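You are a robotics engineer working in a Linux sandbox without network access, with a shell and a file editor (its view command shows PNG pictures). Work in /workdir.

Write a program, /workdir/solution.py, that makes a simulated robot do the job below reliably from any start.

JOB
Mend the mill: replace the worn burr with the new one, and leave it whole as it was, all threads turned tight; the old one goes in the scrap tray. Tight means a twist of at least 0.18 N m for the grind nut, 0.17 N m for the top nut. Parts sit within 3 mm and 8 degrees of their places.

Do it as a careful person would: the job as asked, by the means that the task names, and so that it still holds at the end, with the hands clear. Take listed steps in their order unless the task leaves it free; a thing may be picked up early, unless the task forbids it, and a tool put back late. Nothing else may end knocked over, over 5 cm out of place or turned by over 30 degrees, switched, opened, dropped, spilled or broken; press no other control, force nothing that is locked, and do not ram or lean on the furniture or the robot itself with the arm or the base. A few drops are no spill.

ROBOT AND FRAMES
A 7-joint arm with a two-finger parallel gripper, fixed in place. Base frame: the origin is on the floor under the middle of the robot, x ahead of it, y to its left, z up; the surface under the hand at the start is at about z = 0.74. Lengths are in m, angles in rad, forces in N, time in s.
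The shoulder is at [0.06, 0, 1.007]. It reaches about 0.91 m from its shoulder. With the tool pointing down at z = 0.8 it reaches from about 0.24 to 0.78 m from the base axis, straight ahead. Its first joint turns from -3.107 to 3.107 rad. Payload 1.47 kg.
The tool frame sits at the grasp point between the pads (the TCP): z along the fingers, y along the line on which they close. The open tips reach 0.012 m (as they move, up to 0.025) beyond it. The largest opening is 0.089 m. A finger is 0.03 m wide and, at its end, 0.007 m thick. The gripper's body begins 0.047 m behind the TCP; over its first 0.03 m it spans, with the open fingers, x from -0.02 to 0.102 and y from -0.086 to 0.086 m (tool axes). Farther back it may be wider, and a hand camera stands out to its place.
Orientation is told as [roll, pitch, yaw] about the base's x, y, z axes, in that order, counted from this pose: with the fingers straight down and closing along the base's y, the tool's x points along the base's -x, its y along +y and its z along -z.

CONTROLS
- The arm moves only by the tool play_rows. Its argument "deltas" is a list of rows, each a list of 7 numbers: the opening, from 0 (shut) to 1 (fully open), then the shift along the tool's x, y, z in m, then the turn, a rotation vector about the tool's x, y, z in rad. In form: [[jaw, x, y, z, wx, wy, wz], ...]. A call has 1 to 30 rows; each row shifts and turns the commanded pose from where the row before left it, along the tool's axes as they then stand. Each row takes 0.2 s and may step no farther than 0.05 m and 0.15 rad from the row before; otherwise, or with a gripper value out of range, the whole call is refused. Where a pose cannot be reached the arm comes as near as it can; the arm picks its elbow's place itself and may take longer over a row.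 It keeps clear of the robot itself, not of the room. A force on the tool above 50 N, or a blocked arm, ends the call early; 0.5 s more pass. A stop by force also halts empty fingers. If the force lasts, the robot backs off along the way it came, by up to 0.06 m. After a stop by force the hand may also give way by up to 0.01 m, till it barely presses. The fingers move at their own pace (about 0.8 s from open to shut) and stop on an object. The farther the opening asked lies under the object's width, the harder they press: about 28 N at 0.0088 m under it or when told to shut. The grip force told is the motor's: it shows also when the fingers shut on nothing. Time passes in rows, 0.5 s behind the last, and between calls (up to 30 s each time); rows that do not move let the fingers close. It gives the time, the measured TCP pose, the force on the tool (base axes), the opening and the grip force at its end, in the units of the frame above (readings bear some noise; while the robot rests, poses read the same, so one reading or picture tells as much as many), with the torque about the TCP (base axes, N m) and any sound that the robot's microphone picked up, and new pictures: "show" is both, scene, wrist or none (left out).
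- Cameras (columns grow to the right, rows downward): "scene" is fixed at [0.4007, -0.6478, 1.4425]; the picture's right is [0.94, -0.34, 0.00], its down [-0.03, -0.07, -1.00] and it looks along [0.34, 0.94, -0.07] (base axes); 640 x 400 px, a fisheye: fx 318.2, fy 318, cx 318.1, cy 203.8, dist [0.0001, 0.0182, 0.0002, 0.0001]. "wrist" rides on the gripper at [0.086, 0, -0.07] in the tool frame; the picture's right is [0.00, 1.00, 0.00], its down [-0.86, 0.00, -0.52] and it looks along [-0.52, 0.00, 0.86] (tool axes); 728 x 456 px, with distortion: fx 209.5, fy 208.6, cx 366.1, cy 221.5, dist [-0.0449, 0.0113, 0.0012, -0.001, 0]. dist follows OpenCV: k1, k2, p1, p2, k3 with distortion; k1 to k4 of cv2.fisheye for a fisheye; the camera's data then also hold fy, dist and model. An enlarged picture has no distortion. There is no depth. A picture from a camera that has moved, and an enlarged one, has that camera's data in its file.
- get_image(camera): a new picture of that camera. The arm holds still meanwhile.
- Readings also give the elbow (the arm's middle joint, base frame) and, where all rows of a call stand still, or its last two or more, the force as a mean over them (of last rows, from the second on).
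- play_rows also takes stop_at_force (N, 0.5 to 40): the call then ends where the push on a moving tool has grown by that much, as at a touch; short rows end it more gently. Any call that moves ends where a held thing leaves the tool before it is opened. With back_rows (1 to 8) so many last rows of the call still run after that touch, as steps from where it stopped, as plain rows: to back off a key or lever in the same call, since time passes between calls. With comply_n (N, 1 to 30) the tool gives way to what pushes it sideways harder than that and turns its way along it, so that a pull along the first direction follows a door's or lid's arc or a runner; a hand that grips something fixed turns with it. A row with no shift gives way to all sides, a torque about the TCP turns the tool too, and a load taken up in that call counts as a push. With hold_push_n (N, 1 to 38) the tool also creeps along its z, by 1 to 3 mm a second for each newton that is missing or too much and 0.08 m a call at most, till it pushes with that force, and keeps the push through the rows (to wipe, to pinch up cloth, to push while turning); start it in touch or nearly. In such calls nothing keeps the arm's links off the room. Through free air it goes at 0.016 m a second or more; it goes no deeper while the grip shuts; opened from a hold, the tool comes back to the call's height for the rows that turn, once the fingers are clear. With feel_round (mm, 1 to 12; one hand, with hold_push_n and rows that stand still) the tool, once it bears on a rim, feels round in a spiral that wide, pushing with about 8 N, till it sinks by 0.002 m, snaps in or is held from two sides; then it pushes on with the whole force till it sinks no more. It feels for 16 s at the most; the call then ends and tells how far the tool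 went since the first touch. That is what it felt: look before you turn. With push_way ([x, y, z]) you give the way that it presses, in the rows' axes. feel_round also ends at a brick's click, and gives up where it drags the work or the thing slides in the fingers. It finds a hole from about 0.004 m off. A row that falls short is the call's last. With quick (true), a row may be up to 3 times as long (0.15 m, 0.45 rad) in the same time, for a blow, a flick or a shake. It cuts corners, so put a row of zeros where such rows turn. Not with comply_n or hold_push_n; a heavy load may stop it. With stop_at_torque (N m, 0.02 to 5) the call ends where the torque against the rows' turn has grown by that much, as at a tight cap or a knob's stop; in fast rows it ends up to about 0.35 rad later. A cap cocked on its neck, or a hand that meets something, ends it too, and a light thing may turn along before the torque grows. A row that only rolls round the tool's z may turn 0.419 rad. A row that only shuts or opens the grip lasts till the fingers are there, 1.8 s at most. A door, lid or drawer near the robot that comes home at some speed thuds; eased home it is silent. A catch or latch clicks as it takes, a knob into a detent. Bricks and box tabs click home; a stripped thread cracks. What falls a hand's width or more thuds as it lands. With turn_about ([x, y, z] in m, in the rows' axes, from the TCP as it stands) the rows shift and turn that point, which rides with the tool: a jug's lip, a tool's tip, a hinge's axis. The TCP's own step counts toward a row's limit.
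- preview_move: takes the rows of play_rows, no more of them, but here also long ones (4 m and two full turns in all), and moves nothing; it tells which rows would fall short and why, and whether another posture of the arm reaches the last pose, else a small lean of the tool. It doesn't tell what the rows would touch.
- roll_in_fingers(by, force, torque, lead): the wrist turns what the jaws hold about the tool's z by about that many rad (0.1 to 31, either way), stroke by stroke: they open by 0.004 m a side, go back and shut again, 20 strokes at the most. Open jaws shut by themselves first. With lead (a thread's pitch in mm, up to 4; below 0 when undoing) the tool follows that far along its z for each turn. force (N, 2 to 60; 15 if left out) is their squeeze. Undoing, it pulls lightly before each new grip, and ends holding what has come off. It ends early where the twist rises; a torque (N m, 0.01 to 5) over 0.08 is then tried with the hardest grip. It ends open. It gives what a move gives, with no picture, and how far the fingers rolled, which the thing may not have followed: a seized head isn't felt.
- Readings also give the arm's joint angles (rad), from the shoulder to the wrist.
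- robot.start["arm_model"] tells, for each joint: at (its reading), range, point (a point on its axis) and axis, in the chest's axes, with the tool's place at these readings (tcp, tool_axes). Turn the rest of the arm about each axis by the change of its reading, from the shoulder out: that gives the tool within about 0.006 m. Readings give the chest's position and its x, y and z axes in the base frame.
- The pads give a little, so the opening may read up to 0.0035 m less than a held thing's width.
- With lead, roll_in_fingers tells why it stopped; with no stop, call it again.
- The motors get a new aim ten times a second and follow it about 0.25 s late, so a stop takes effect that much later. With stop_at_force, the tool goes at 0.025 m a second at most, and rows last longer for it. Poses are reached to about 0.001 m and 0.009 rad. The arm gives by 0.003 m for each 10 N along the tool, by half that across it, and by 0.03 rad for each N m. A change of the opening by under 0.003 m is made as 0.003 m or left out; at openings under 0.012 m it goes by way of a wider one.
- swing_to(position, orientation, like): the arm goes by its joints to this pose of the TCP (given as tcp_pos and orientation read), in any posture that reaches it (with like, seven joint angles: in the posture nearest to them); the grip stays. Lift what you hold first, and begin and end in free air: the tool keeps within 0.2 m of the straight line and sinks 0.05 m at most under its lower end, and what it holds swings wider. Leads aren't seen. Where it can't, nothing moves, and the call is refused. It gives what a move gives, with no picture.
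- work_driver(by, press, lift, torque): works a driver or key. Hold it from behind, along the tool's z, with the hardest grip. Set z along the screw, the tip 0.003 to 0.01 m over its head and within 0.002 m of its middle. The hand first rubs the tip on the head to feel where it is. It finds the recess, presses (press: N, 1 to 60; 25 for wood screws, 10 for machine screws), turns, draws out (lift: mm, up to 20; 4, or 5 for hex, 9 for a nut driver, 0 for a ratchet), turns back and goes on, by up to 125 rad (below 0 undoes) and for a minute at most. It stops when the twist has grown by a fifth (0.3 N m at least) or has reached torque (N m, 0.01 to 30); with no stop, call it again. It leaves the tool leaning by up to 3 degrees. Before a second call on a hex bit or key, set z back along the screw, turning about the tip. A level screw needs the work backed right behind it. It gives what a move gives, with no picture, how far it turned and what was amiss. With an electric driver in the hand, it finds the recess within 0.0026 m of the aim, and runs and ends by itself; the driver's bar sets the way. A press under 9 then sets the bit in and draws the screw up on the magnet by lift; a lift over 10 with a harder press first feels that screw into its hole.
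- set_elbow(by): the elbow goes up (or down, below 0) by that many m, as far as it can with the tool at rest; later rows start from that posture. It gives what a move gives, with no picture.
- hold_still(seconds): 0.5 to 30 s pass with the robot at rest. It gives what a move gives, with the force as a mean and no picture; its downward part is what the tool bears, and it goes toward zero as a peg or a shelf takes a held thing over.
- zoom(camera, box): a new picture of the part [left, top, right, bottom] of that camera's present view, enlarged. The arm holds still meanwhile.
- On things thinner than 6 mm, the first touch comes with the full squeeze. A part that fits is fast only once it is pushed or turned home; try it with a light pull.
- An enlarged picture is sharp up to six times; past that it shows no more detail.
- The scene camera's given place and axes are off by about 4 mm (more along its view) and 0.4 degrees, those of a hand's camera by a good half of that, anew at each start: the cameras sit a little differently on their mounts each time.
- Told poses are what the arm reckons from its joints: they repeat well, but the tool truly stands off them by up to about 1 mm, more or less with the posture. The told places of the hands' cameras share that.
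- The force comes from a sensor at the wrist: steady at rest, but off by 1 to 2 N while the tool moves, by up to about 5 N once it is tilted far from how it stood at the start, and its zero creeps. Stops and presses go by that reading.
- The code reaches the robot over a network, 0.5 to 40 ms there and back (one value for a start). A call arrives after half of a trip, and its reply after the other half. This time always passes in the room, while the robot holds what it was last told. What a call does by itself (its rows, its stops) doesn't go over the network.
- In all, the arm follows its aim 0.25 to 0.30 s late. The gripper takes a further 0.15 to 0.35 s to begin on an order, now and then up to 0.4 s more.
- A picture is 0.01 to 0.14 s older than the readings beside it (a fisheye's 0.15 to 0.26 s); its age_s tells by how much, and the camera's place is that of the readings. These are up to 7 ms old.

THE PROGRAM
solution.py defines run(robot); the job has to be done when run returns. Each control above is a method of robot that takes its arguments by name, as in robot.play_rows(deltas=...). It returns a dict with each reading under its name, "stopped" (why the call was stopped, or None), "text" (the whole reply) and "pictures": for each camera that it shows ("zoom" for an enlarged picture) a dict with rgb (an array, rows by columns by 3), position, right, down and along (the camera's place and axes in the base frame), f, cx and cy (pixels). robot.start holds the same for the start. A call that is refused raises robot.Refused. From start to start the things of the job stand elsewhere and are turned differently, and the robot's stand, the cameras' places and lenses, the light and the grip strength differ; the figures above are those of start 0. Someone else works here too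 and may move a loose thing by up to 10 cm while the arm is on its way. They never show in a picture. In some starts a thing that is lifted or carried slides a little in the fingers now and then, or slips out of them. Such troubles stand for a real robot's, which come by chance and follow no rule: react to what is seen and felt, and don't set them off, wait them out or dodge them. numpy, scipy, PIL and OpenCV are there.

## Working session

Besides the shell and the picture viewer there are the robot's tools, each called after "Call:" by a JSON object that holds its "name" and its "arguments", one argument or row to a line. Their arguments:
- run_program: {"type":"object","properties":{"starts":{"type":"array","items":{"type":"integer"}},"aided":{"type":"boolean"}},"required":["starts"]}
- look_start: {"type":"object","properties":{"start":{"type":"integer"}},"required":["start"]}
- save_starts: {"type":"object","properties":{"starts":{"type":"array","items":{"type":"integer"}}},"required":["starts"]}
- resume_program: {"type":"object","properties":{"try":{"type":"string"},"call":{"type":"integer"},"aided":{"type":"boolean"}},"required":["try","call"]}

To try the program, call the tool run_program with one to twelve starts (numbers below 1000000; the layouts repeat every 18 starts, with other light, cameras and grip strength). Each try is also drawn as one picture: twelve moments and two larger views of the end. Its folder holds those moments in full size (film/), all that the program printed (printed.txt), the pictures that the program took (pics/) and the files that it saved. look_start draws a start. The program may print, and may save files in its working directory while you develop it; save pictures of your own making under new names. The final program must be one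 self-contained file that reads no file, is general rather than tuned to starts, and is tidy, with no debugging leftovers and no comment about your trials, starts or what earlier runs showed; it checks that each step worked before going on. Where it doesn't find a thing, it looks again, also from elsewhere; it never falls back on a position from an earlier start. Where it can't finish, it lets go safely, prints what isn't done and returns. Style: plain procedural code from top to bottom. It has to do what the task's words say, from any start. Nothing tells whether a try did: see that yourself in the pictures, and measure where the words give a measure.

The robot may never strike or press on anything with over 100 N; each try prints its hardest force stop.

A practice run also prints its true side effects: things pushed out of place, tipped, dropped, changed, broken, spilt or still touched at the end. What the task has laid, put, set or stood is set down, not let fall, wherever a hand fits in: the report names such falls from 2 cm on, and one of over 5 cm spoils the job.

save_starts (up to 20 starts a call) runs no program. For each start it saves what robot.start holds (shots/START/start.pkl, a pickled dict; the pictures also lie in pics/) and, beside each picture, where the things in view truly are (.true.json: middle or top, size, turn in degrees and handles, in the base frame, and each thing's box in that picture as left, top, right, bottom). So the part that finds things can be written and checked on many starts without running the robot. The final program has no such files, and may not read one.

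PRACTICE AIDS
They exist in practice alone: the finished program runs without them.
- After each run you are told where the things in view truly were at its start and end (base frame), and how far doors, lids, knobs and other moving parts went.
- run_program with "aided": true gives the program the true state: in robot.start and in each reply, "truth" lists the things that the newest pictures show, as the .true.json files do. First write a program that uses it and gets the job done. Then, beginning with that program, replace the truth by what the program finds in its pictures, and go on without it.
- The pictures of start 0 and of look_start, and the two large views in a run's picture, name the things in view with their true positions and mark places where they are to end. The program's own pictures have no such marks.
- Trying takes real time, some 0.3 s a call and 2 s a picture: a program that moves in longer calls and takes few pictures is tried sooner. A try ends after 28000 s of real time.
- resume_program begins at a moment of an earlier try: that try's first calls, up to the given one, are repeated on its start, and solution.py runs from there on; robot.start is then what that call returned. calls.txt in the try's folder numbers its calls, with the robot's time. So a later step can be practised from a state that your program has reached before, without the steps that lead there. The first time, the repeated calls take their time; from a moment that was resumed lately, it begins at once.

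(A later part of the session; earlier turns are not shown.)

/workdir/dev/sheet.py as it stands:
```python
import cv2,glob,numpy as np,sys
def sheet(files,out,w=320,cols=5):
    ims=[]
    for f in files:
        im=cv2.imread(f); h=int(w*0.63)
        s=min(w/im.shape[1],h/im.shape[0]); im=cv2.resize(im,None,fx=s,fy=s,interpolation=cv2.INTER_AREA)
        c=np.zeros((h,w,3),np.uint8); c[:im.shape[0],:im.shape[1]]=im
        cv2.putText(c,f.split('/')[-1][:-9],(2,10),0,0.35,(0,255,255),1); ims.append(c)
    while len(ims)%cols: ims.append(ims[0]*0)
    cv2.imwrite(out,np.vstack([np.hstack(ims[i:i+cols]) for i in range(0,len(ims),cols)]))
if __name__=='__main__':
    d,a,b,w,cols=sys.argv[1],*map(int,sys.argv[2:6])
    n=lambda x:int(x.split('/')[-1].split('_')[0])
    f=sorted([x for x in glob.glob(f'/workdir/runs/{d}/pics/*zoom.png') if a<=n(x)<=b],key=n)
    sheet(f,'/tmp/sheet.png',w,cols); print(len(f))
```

View /tmp/a.png

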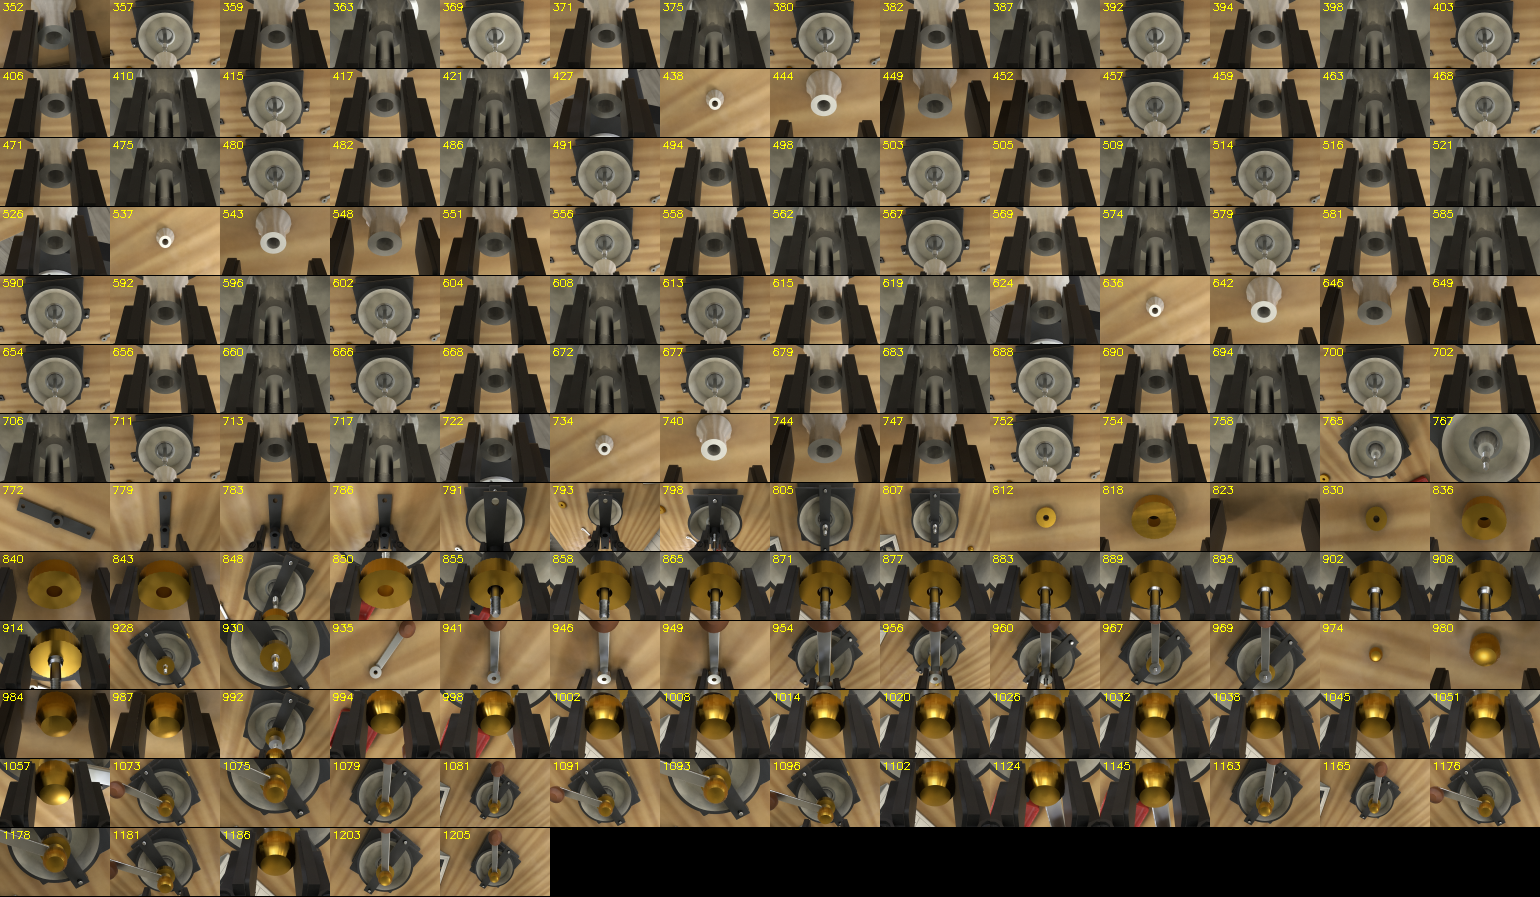

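View /tmp/sheet.png

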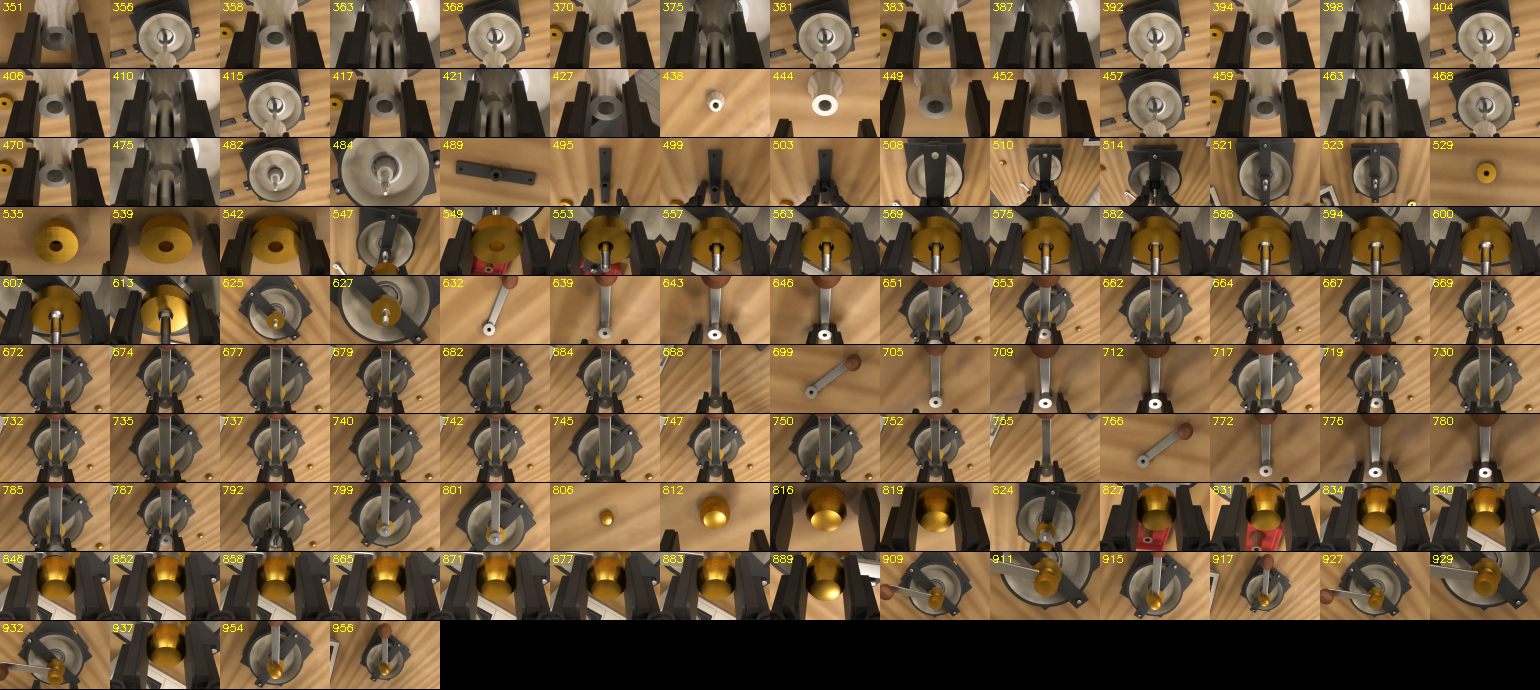

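```bash
cd /workdir/runs; python - <<'E'
import sys; sys.path.insert(0,'/workdir/dev')
from sheet import sheet
sheet([f'026_start108/pics/{n}_zoom.png' for n in (646,653,664,719,732,787,363,475)],'/tmp/sheet.png',720,2)
E
sed -n 606,626p 026_start108/calls.txt; for r in 020; do for s in 0 1 2 3 4 5 6 7 8 9 10 11; do echo -n "$s: "; awk '/> put_on/{p=$5} /= lift_off/{if(p)printf "%s ",p} /> (start_thread|search_shaft|park)/{p=""}' ${r}_start$s/log.txt; echo; done; done
```

```text
606 842.3 s play_rows
607 843.1 s play_rows
608 844.1 s hold_still
609 844.1 s zoom
610 845.2 s hold_still
611 845.2 s zoom
612 846.2 s play_rows
613 847.2 s hold_still
614 847.3 s zoom
615 848.3 s hold_still
616 848.3 s zoom
617 849.4 s play_rows
618 850.4 s hold_still
619 850.4 s zoom
620 851.5 s hold_still
621 851.5 s zoom
622 852.5 s play_rows
623 853.5 s hold_still
624 853.6 s zoom
625 854.6 s hold_still
626 854.6 s zoom
0: 
1: 
2: 
3: 
4: new new crank crank 
5: 
6: new new bridge crank crank crank crank 
7: 
8: crank 
9: new 
10: new new new new new new new crank 
11: crank awk: fatal: cannot open file `020_start0/log.txt' for reading: No such file or directory
awk: fatal: cannot open file `020_start2/log.txt' for reading: No such file or directory
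awk: fatal: cannot open file `020_start3/log.txt' for reading: No such file or directory
```

View /tmp/sheet.png

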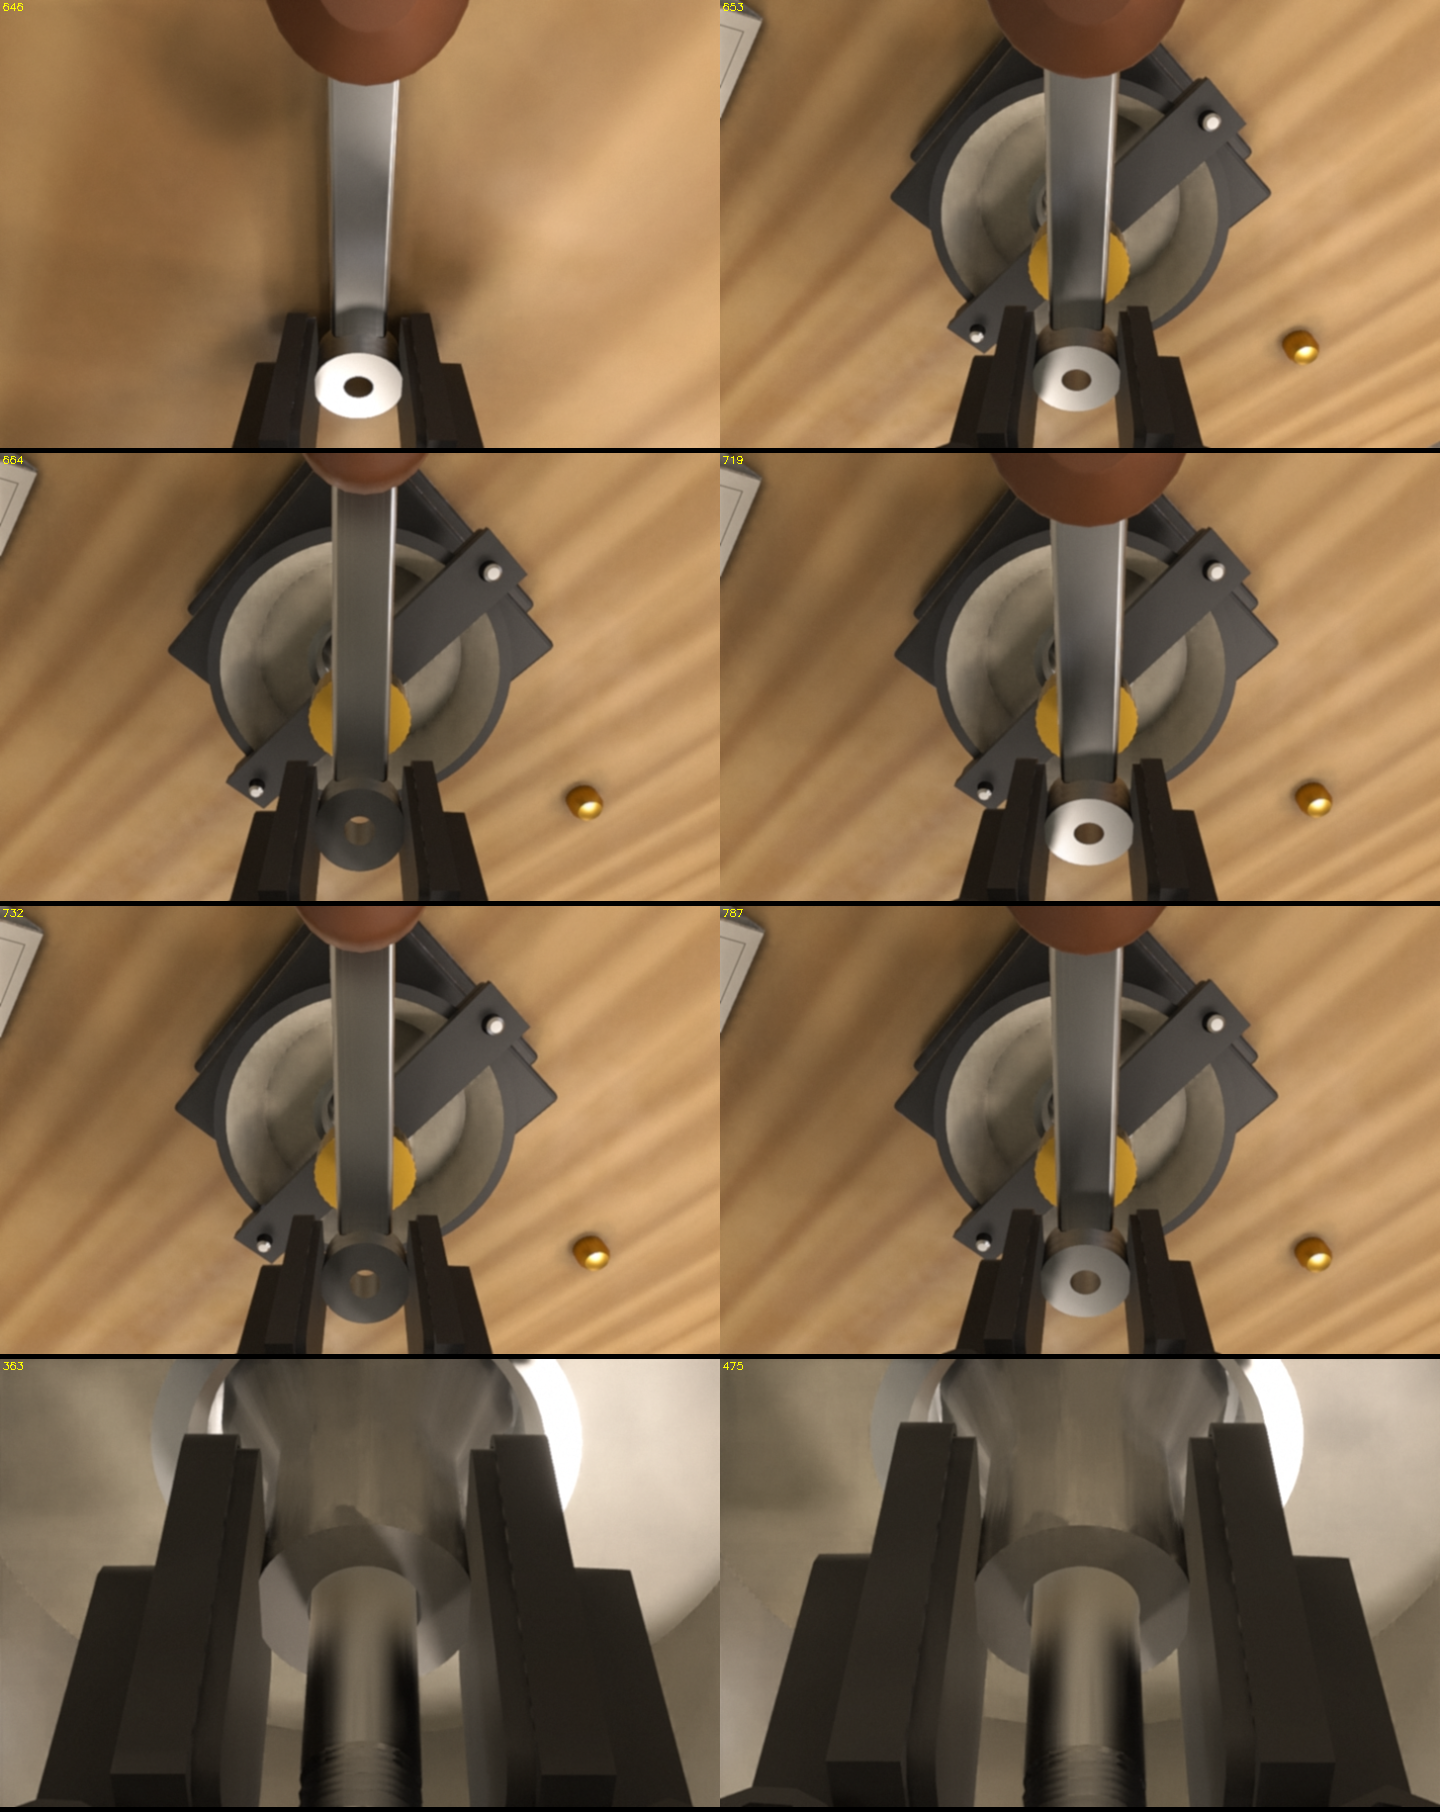

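```bash
cd /workdir/runs; for s in 4 6 8 10 11 5 7 9 12 13; do echo "== $s"; awk '/> put_on crank/{p=1} /> search_shaft/{p=0} p' 020_start$s/log.txt 2>/dev/null | cut -c1-170 | head -14; done
```

```text
== 4
 732.5 c538    > put_on crank
 739.0 c542     = mill_in_place  -> True <0.6844,0.0800,0.8650 y90.2 t0.0> sup [0.62] v114 truth [0.685, 0.08] z0.74 y-90.0 t0 (v114)
 740.1 c544     = sight crank -> <0.6845,0.0800,0.9396 y-46.6 t0.2> sup 0.74 v115 truth [0.686, 0.0792] z0.941 y-47.0 t2 (v115)
 744.7 c548     = lift_off  -> True
 747.2 c552     = mill_in_place  -> True <0.6844,0.0799,0.8650 y90.2 t0.0> sup [0.64] v116 truth [0.685, 0.08] z0.74 y-90.0 t0 (v116)
 748.3 c554     = sight crank -> <0.6848,0.0799,0.9407 y-46.5 t1.1> sup 0.81 v117 truth [0.687, 0.0792] z0.942 y-47.0 t1 (v117)
 756.0 c560     = lift_off  -> True
 758.5 c564     = mill_in_place  -> True <0.6845,0.0799,0.8650 y90.2 t0.0> sup [0.62] v118 truth [0.685, 0.08] z0.74 y-90.0 t0 (v118)
 759.6 c566     = sight crank -> <0.6850,0.0794,0.9412 y-46.5 t1.7> sup 0.76 v119 truth [0.686, 0.0792] z0.94 y-47.0 t1 (v119)
 764.1 c570     = sight crank -> <0.6835,0.0815,0.8976 y-46.4 t1.5> sup 0.71 v120 truth [0.685, 0.0802] z0.899 y-47.0 t0 (v120)
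== 6
 721.2 c537    > put_on crank
 727.7 c541     = mill_in_place  -> True <0.6351,-0.0201,0.8650 y90.1 t0.0> sup [0.64] v113 truth [0.635, -0.02] z0.74 y-90.0 t0 (v113)
 728.8 c543     = sight crank -> <0.6365,-0.0208,0.9409 y-46.4 t0.9> sup 0.74 v114 truth [0.637, -0.0198] z0.941 y-47.0 t1 (v114)
 734.1 c547     = lift_off  -> True
 736.6 c551     = mill_in_place  -> True <0.6351,-0.0202,0.8650 y90.1 t0.0> sup [0.67] v115 truth [0.635, -0.02] z0.74 y-90.0 t0 (v115)
 737.7 c553     = sight crank -> <0.6345,-0.0197,0.9404 y-46.3 t1.2> sup 0.73 v116 truth [0.6354, -0.0203] z0.94 y-46.0 t1 (v116)
 744.0 c558     = lift_off  -> True
 746.6 c562     = mill_in_place  -> True <0.6354,-0.0201,0.8650 y90.1 t0.0> sup [0.63] v117 truth [0.635, -0.02] z0.74 y-90.0 t0 (v117)
 747.6 c564     = sight crank -> <0.6353,-0.0205,0.9400 y-46.4 t0.1> sup 0.76 v118 truth [0.6354, -0.0203] z0.94 y-46.0 t1 (v118)
 753.9 c569     = lift_off  -> True
 756.5 c573     = mill_in_place  -> True <0.6354,-0.0201,0.8650 y90.1 t0.0> sup [0.61] v119 truth [0.635, -0.02] z0.74 y-90.0 t0 (v119)
 757.5 c575     = sight crank -> <0.6351,-0.0202,0.9402 y-46.4 t0.5> sup 0.81 v120 truth [0.6354, -0.0203] z0.941 y-46.0 t0 (v120)
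 762.0 c579     = lift_off  -> True
 764.5 c583     = mill_in_place  -> True <0.6354,-0.0200,0.8650 y90.1 t0.0> sup [0.62] v121 truth [0.635, -0.02] z0.74 y-90.0 t0 (v121)
== 8
 708.4 c513    > put_on crank
 715.0 c517     = mill_in_place  -> True <0.6350,0.0293,0.8650 y89.8 t0.0> sup [0.67] v109 truth [0.635, 0.03] z0.74 y-90.0 t0 (v109)
 716.1 c519     = sight crank -> <0.6357,0.0290,0.9399 y-46.9 t0.1> sup 0.83 v110 truth [0.636, 0.0292] z0.941 y-47.0 t2 (v110)
 721.8 c523     = lift_off  -> True
 724.4 c527     = mill_in_place  -> True <0.6352,0.0296,0.8650 y89.8 t0.0> sup [0.67] v111 truth [0.635, 0.03] z0.74 y-90.0 t0 (v111)
 725.5 c529     = sight crank -> <0.6350,0.0289,0.9405 y-46.8 t2.5> sup 0.74 v112 truth [0.636, 0.0292] z0.939 y-47.0 t2 (v112)
 730.0 c533     = sight crank -> <0.6342,0.0303,0.8973 y-46.5 t1.4> sup 0.64 v113 truth [0.635, 0.0302] z0.898 y-47.0 t1 (v113)
== 10
 843.2 c622    > put_on crank
 849.7 c626     = mill_in_place  -> True <0.4705,-0.4987,0.8650 y45.1 t0.0> sup [0.63] v133 truth [0.47, -0.498] z0.74 y-135.0 t0 (v133)
 850.7 c628     = sight crank -> <0.4700,-0.4998,0.9405 y-90.5 t0.5> sup 0.67 v134 truth [0.4695, -0.5] z0.941 y-92.0 t2 (v134)
 856.3 c632     = lift_off  -> True
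 858.8 c636     = mill_in_place  -> True <0.4706,-0.4987,0.8650 y45.1 t0.0> sup [0.67] v135 truth [0.47, -0.498] z0.74 y-135.0 t0 (v135)
 859.8 c638     = sight crank -> <0.4700,-0.4994,0.9412 y-92.6 t2.8> sup 0.68 v136 truth [0.4703, -0.5001] z0.937 y-93.0 t3 (v136)
 864.2 c642     = sight crank -> <0.4708,-0.4976,0.8979 y-91.5 t1.9> sup 0.57 v137 truth [0.4705, -0.499] z0.898 y-92.0 t1 (v137)
== 11
 729.1 c525    > put_on crank
 735.7 c529     = mill_in_place  -> True <0.6847,-0.0212,0.8650 y89.6 t0.0> sup [0.64] v110 truth [0.685, -0.02] z0.74 y-90.0 t0 (v110)
 736.9 c531     = sight crank -> <0.6822,-0.0182,0.9365 y-46.6 t2.6> sup 0.54 v111 truth [0.686, -0.0208] z0.941 y-47.0 t2 (v111)
 741.9 c535     = lift_off  -> True
 744.5 c539     = mill_in_place  -> True <0.6845,-0.0211,0.8650 y89.6 t0.0> sup [0.62] v112 truth [0.685, -0.02] z0.74 y-90.0 t0 (v112)
 745.6 c541     = sight crank -> <0.6867,-0.0242,0.9446 y-47.4 t5.2> sup 0.70 v113 truth [0.688, -0.0248] z0.936 y-47.0 t5 (v113)
 750.1 c545     = sight crank -> <0.6845,-0.0206,0.8983 y-47.0 t1.1> sup 0.74 v114 truth [0.685, -0.0198] z0.899 y-47.0 t0 (v114)
== 5
 670.2 c506    > put_on crank
 676.7 c510     = mill_in_place  -> True <0.6339,0.0294,0.8650 y89.6 t0.0> sup [0.63] v105 truth [0.635, 0.03] z0.74 y-90.0 t0 (v105)
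 677.8 c512     = sight crank -> <0.6344,0.0284,0.9408 y-47.5 t1.2> sup 0.76 v106 truth [0.635, 0.0282] z0.941 y-47.0 t2 (v106)
 681.9 c516     = sight crank -> <0.6334,0.0305,0.8987 y-47.0 t0.3> sup 0.69 v107 truth [0.635, 0.0302] z0.899 y-47.0 t0 (v107)
== 7
 752.3 c576    > put_on crank
 752.3 c577     NOTE stopped in row 8: the held thing left the tool; the commanded pose is now the measured one ['heard: thud'] [0.4646, -0.1425, 0.9329]
 756.8 c579    ! put_on Slipped('the crank slipped out of the fingers')
 756.8 c579   ! refit Slipped('the crank slipped out of the fingers')
 756.8 c579   > search_table crank
 760.1 c583    = match grey v119 -> (<0.4371,-0.0988,0.7400 y-55.2 t0.0>,0.9941)
 761.2 c585    = sight crank -> <0.4361,-0.0989,0.7409 y-54.1 t0.4> sup 0.78 v120 truth [0.4368, -0.098] z0.739 y-55.0 t1 (v120)
 761.2 c585   > pick_up crank
 761.2 c585    = choose_grip crank -> <0.0000,0.0000,0.0255 y0.0 t0.0>
 767.3 c591    = sight crank -> <0.4358,-0.0981,0.7406 y-54.3 t0.7> sup 0.79 v121 truth [0.4368, -0.098] z0.739 y-55.0 t1 (v121)
 771.6 c595    = sight crank -> <0.4360,-0.0979,0.7407 y-54.3 t0.7> sup 0.76 v122 truth [0.4368, -0.098] z0.739 y-55.0 t1 (v122)
 774.7 c598     = sight crank -> <0.4344,-0.0963,0.7389 y-54.4 t2.3> sup 0.85 v123 truth [0.4368, -0.098] z0.739 y-55.0 t1 (v123)
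 774.7 c598    = close_on crank,<0.0000,0.0000,0.0255 y0.0 t0.0> -> True
 776.3 c599   > refit crank
== 9
 678.4 c516    > put_on crank
 685.0 c520     = mill_in_place  -> True <0.6356,0.0310,0.8650 y89.5 t0.0> sup [0.62] v108 truth [0.635, 0.03] z0.74 y-90.0 t0 (v108)
 686.0 c522     = sight crank -> <0.6366,0.0307,0.9406 y-47.5 t1.1> sup 0.78 v109 truth [0.636, 0.0292] z0.94 y-47.0 t2 (v109)
 690.2 c526     = sight crank -> <0.6349,0.0318,0.8985 y-47.0 t1.6> sup 0.70 v110 truth [0.636, 0.0302] z0.897 y-47.0 t1 (v110)
== 12
 716.8 c539    > put_on crank
 723.3 c543     = mill_in_place  -> True <0.6344,0.0294,0.8650 y89.9 t0.0> sup [0.68] v114 truth [0.635, 0.03] z0.74 y-90.0 t0 (v114)
 724.4 c545     = sight crank -> <0.6355,0.0293,0.9409 y-45.5 t1.1> sup 0.65 v115 truth [0.636, 0.0302] z0.941 y-47.0 t2 (v115)
 728.7 c549     = sight crank -> <0.6345,0.0293,0.8984 y-47.8 t1.3> sup 0.60 v116 truth [0.6356, 0.0307] z0.898 y-48.0 t1 (v116)
== 13
```

```bash
cd /workdir/runs; for s in 4 8 5; do echo "== $s"; grep put_on_crank 020_start$s/moves.txt | cut -d' ' -f1-40 | sed 's/q\[.*\] //' | cut -c1-210| head -12; done
```

```text
== 4
 734.8 c539 put_on_crank play_rows n9 {} p[0.4449, 0.0583, 0.9672] o[-0.002, -0.002, 2.231] F[0.1, 0.6, -0.4] T[-0.05, 0.05, -0.01] gap0.0221  []
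 738.0 c540 put_on_crank play_rows n13 {} p[0.686, 0.0795, 0.9666] o[0.007, 0.047, 2.319] F[-0.3, 0.4, -0.4] T[-0.05, -0.02, 0.0] gap0.0221  []
 741.2 c545 put_on_crank play_rows n1 {} p[0.686, 0.0798, 0.9539] o[0.005, 0.047, 2.319] F[-0.2, 0.4, -0.3] T[-0.03, -0.01, 0.0] gap0.0221  []
 742.5 c546 put_on_crank play_rows n7 {'stop_at_force': 4} p[0.6856, 0.0802, 0.9467] o[0.007, 0.047, 2.32] F[-0.5, 0.4, 0.1] T[-0.01, 0.03, -0.01] gap0.0221 stopped in row 4: the force on the tool changed by as
 743.5 c547 put_on_crank play_rows n6 {'stop_at_force': 4} p[0.6853, 0.0803, 0.9463] o[0.007, 0.045, 2.32] F[-1.0, 0.9, 0.1] T[-0.02, 0.04, -0.01] gap0.0221 stopped in row 3: the force on the tool changed by as
 744.7 c548 put_on_crank play_rows n3 {'stop_at_force': 5} p[0.6855, 0.0803, 0.9617] o[0.007, 0.047, 2.32] F[-0.2, 0.4, -0.8] T[-0.04, 0.01, -0.01] gap0.0221  []
 745.4 c549 put_on_crank play_rows n1 {} p[0.6856, 0.08, 0.9672] o[0.007, 0.047, 2.32] F[-0.2, 0.4, -0.5] T[-0.03, 0.01, 0.0] gap0.0221  []
 746.2 c550 put_on_crank play_rows n1 {} p[0.6859, 0.0799, 0.9675] o[0.007, 0.047, 2.32] F[-0.1, 0.5, -0.6] T[-0.05, 0.01, 0.0] gap0.0221  []
 749.6 c555 put_on_crank play_rows n1 {} p[0.6848, 0.0806, 0.9533] o[0.01, 0.065, 2.32] F[-0.1, 0.4, -0.4] T[-0.02, 0.01, 0.0] gap0.0221  []
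 750.8 c556 put_on_crank play_rows n7 {'stop_at_force': 4} p[0.6852, 0.0807, 0.9467] o[0.009, 0.063, 2.32] F[-0.5, 0.9, 0.3] T[-0.03, 0.04, 0.0] gap0.0221 stopped in row 4: the force on the tool changed by as
 751.9 c557 put_on_crank play_rows n6 {'stop_at_force': 4} p[0.6849, 0.0812, 0.9451] o[0.01, 0.063, 2.32] F[0.0, 0.5, -0.7] T[-0.05, 0.02, 0.0] gap0.0221 stopped in row 3: the force on the tool changed by as
 753.2 c558 put_on_crank play_rows n5 {'stop_at_force': 4} p[0.6847, 0.0811, 0.9362] o[0.009, 0.065, 2.32] F[-0.8, 0.9, 0.6] T[-0.01, 0.02, 0.0] gap0.0221 stopped in row 4: the force on the tool changed by as
== 8
 710.8 c514 put_on_crank play_rows n9 {} p[0.4658, -0.1414, 0.967] o[0.0, -0.002, 2.21] F[0.1, 0.3, -0.4] T[-0.02, 0.01, 0.0] gap0.022  []
 714.0 c515 put_on_crank play_rows n13 {} p[0.6368, 0.029, 0.9668] o[0.0, 0.042, 2.325] F[-0.2, 0.3, -0.3] T[-0.02, -0.02, 0.0] gap0.022  []
 717.3 c520 put_on_crank play_rows n1 {} p[0.6357, 0.0292, 0.9535] o[0.0, 0.043, 2.325] F[-0.1, 0.1, -0.4] T[0.02, 0.0, 0.0] gap0.022  []
 719.0 c521 put_on_crank play_rows n7 {'stop_at_force': 4} p[0.6355, 0.0297, 0.936] o[0.0, 0.042, 2.325] F[-0.7, 0.4, 0.2] T[0.01, 0.0, 0.0] gap0.022 stopped in row 6: the force on the tool changed by as
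 720.0 c522 put_on_crank play_rows n4 {'stop_at_force': 4} p[0.6354, 0.0297, 0.9358] o[0.0, 0.042, 2.325] F[-0.6, 0.4, 0.1] T[0.01, 0.04, 0.0] gap0.022 stopped in row 2: the force on the tool changed by as
 721.8 c523 put_on_crank play_rows n6 {'stop_at_force': 5} p[0.6353, 0.0291, 0.9606] o[0.0, 0.042, 2.325] F[-0.4, 0.1, -0.6] T[0.02, -0.04, 0.0] gap0.022  []
 722.6 c524 put_on_crank play_rows n1 {} p[0.6351, 0.0289, 0.9675] o[0.0, 0.042, 2.325] F[-0.1, 0.4, -0.5] T[-0.05, 0.01, 0.01] gap0.022  []
 723.4 c525 put_on_crank play_rows n1 {} p[0.6352, 0.0288, 0.9672] o[0.0, 0.042, 2.325] F[-0.2, 0.5, -0.6] T[-0.06, -0.02, 0.0] gap0.022  []
 726.7 c530 put_on_crank play_rows n1 {} p[0.6347, 0.0303, 0.9534] o[0.007, 0.085, 2.326] F[-0.4, 0.5, -0.4] T[-0.05, -0.04, 0.0] gap0.022  []
 728.9 c531 put_on_crank play_rows n7 {'stop_at_force': 4} p[0.6342, 0.0309, 0.924] o[0.007, 0.085, 2.328] F[-0.5, 0.4, 0.4] T[0.0, -0.04, 0.01] gap0.022 stopped in row 7: the force on the tool changed by as
 731.5 c534 put_on_crank play_rows n1 {} p[0.6352, 0.0303, 0.9238] o[0.007, 0.085, 2.328] F[0.0, 0.3, 0.5] T[-0.06, -0.02, 0.0] gap0.0361  []
 732.7 c535 put_on_crank play_rows n3 {} p[0.632, 0.0338, 0.9691] o[0.007, 0.085, 2.328] F[-0.2, 0.5, 0.2] T[-0.09, -0.05, 0.0] gap0.0361  []
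== 5
 672.5 c507 put_on_crank play_rows n9 {} p[0.4642, -0.1423, 0.967] o[0.0, 0.0, 2.178] F[0.3, 0.4, -0.6] T[-0.04, 0.05, 0.0] gap0.022  []
 675.7 c508 put_on_crank play_rows n13 {} p[0.6342, 0.029, 0.966] o[0.002, 0.046, 2.312] F[0.2, 0.4, -0.7] T[-0.03, 0.05, 0.0] gap0.022  []
 678.8 c513 put_on_crank play_rows n1 {} p[0.6339, 0.0296, 0.952] o[0.0, 0.026, 2.321] F[0.2, 0.8, -0.6] T[-0.09, 0.06, 0.0] gap0.022  []
 680.9 c514 put_on_crank play_rows n7 {'stop_at_force': 4} p[0.6336, 0.0301, 0.924] o[0.0, 0.026, 2.32] F[-0.1, 0.8, 0.3] T[-0.02, -0.06, 0.0] gap0.022 stopped in row 7: the force on the tool changed by as
 683.4 c517 put_on_crank play_rows n1 {} p[0.6342, 0.029, 0.9237] o[0.0, 0.026, 2.321] F[0.2, 0.4, 0.1] T[-0.08, 0.02, 0.0] gap0.036  []
 684.5 c518 put_on_crank play_rows n3 {} p[0.6328, 0.0298, 0.9691] o[0.0, 0.028, 2.321] F[0.2, 0.4, 0.1] T[-0.08, 0.01, 0.0] gap0.036  []
```

```bash
cd /workdir/runs; nproc; free -g | head -2; for f in $(grep -l "left the tool" */moves.txt); do echo "== $f"; grep -B3 "left the tool" $f | awk '{print $1,$2,$3,$4,$5}' > /tmp/a; grep -B3 "left the tool" $f | grep -o "p\[[^]]*\]\|^--" > /tmp/b; grep -B3 "left the tool" $f | sed 's/.*\] \(stopped[^[]*\)\?\[.*/\1/' | cut -c1-30 > /tmp/c; paste /tmp/a /tmp/b /tmp/c; done
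```

```text
2
               total        used        free      shared  buff/cache   available
Mem:               3           0           3           0           0           3
== 019_start1/moves.txt
328.6 c224 grip_on_shaft_bridge play_rows n1	p[0.6353, 0.0313, 0.9619]	 328.6 c224 grip_on_shaft_brid
332.2 c225 grip_on_shaft_bridge play_rows n15	p[0.6351, 0.0317, 0.8907]	 332.2 c225 grip_on_shaft_brid
333.6 c226 grip_on_shaft_bridge play_rows n1	p[0.6349, 0.0316, 0.8905]	 333.6 c226 grip_on_shaft_brid
337.0 c228 grip_on_shaft_bridge play_rows n14	p[0.6355, 0.0319, 0.9551]	stopped in row 14: the held th
== 020_start1/moves.txt
530.6 c404 pick_up_grindnut play_rows n8	p[0.5354, 0.2922, 0.7653]	 530.6 c404 pick_up_grindnut p
533.8 c407 pick_up_grindnut play_rows n1	p[0.5355, 0.2922, 0.7656]	 533.8 c407 pick_up_grindnut p
536.5 c410 pick_up_grindnut play_rows n4	p[0.5356, 0.2929, 0.8061]	 536.5 c410 pick_up_grindnut p
538.3 c411 put_on_grindnut play_rows n8	p[0.535, 0.2923, 0.933]	stopped in row 7: the held thi
--    	--	--
1403.5 c1104 unscrew_topnut play_rows n3	p[0.6349, 0.0318, 0.949]	1403.5 c1104 unscrew_topnut pl
1404.6 c1105 unscrew_topnut play_rows n3	p[0.6345, 0.0317, 0.9603]	1404.6 c1105 unscrew_topnut pl
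1405.5 c1106 park_topnut play_rows n1	p[0.6353, 0.0311, 0.9666]	1405.5 c1106 park_topnut play_
1407.3 c1107 park_topnut play_rows n15	p[0.529, 0.0271, 0.9665]	stopped in row 7: the held thi
== 020_start11/moves.txt
445.2 c321 pick_up_newburr play_rows n1	p[0.6065, 0.094, 0.8287]	 445.2 c321 pick_up_newburr pl
447.4 c322 pick_up_newburr play_rows n8	p[0.6066, 0.0942, 0.7891]	 447.4 c322 pick_up_newburr pl
450.0 c325 pick_up_newburr play_rows n1	p[0.6063, 0.0941, 0.789]	 450.0 c325 pick_up_newburr pl
452.7 c328 pick_up_newburr play_rows n4	p[0.6062, 0.094, 0.8289]	stopped in row 4: the held thi
--    	--	--
775.3 c570 pick_up_topnut play_rows n1	p[0.4456, -0.0323, 0.7664]	 775.3 c570 pick_up_topnut pla
778.1 c573 pick_up_topnut play_rows n4	p[0.4453, -0.0325, 0.8061]	 778.1 c573 pick_up_topnut pla
780.3 c574 put_on_topnut play_rows n8	p[0.4453, -0.032, 0.9661]	 780.3 c574 put_on_topnut play
781.5 c575 put_on_topnut play_rows n15	p[0.5073, -0.0297, 0.9648]	stopped in row 4: the held thi
== 020_start7/moves.txt
568.0 c447 pick_up_grindnut play_rows n1	p[0.5371, 0.2282, 0.7654]	 568.0 c447 pick_up_grindnut p
570.6 c450 pick_up_grindnut play_rows n4	p[0.5369, 0.2284, 0.8055]	 570.6 c450 pick_up_grindnut p
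572.7 c451 put_on_grindnut play_rows n8	p[0.5364, 0.2274, 0.9646]	 572.7 c451 put_on_grindnut pl
574.4 c452 put_on_grindnut play_rows n12	p[0.578, 0.1427, 0.9645]	stopped in row 6: the held thi
--    	--	--
746.8 c570 pick_up_crank play_rows n9	p[0.4646, -0.1428, 0.7652]	 746.8 c570 pick_up_crank play
749.6 c573 pick_up_crank play_rows n1	p[0.4646, -0.1429, 0.7655]	 749.6 c573 pick_up_crank play
752.3 c576 pick_up_crank play_rows n4	p[0.4645, -0.1428, 0.8057]	 752.3 c576 pick_up_crank play
754.3 c577 put_on_crank play_rows n9	p[0.4646, -0.1425, 0.9329]	stopped in row 8: the held thi
== 024_start3/moves.txt
136.5 c102 unscrew_topnut play_rows n3	p[0.6345, 0.03, 0.9486]	 136.5 c102 unscrew_topnut pla
137.6 c103 unscrew_topnut play_rows n3	p[0.6347, 0.0301, 0.9603]	 137.6 c103 unscrew_topnut pla
138.4 c104 park_topnut play_rows n1	p[0.6348, 0.0303, 0.9666]	 138.4 c104 park_topnut play_r
140.5 c105 park_topnut play_rows n15	p[0.5048, 0.0242, 0.9665]	stopped in row 9: the held thi
--    	--	--
184.6 c142 pick_up_topnut play_rows n9	p[0.2913, -0.0397, 0.7662]	 184.6 c142 pick_up_topnut pla
187.2 c145 pick_up_topnut play_rows n1	p[0.2913, -0.0398, 0.7663]	 187.2 c145 pick_up_topnut pla
189.9 c148 pick_up_topnut play_rows n4	p[0.2906, -0.0393, 0.8061]	 189.9 c148 pick_up_topnut pla
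191.0 c149 park_topnut play_rows n8	p[0.2911, -0.0398, 0.8589]	stopped in row 3: the held thi
```

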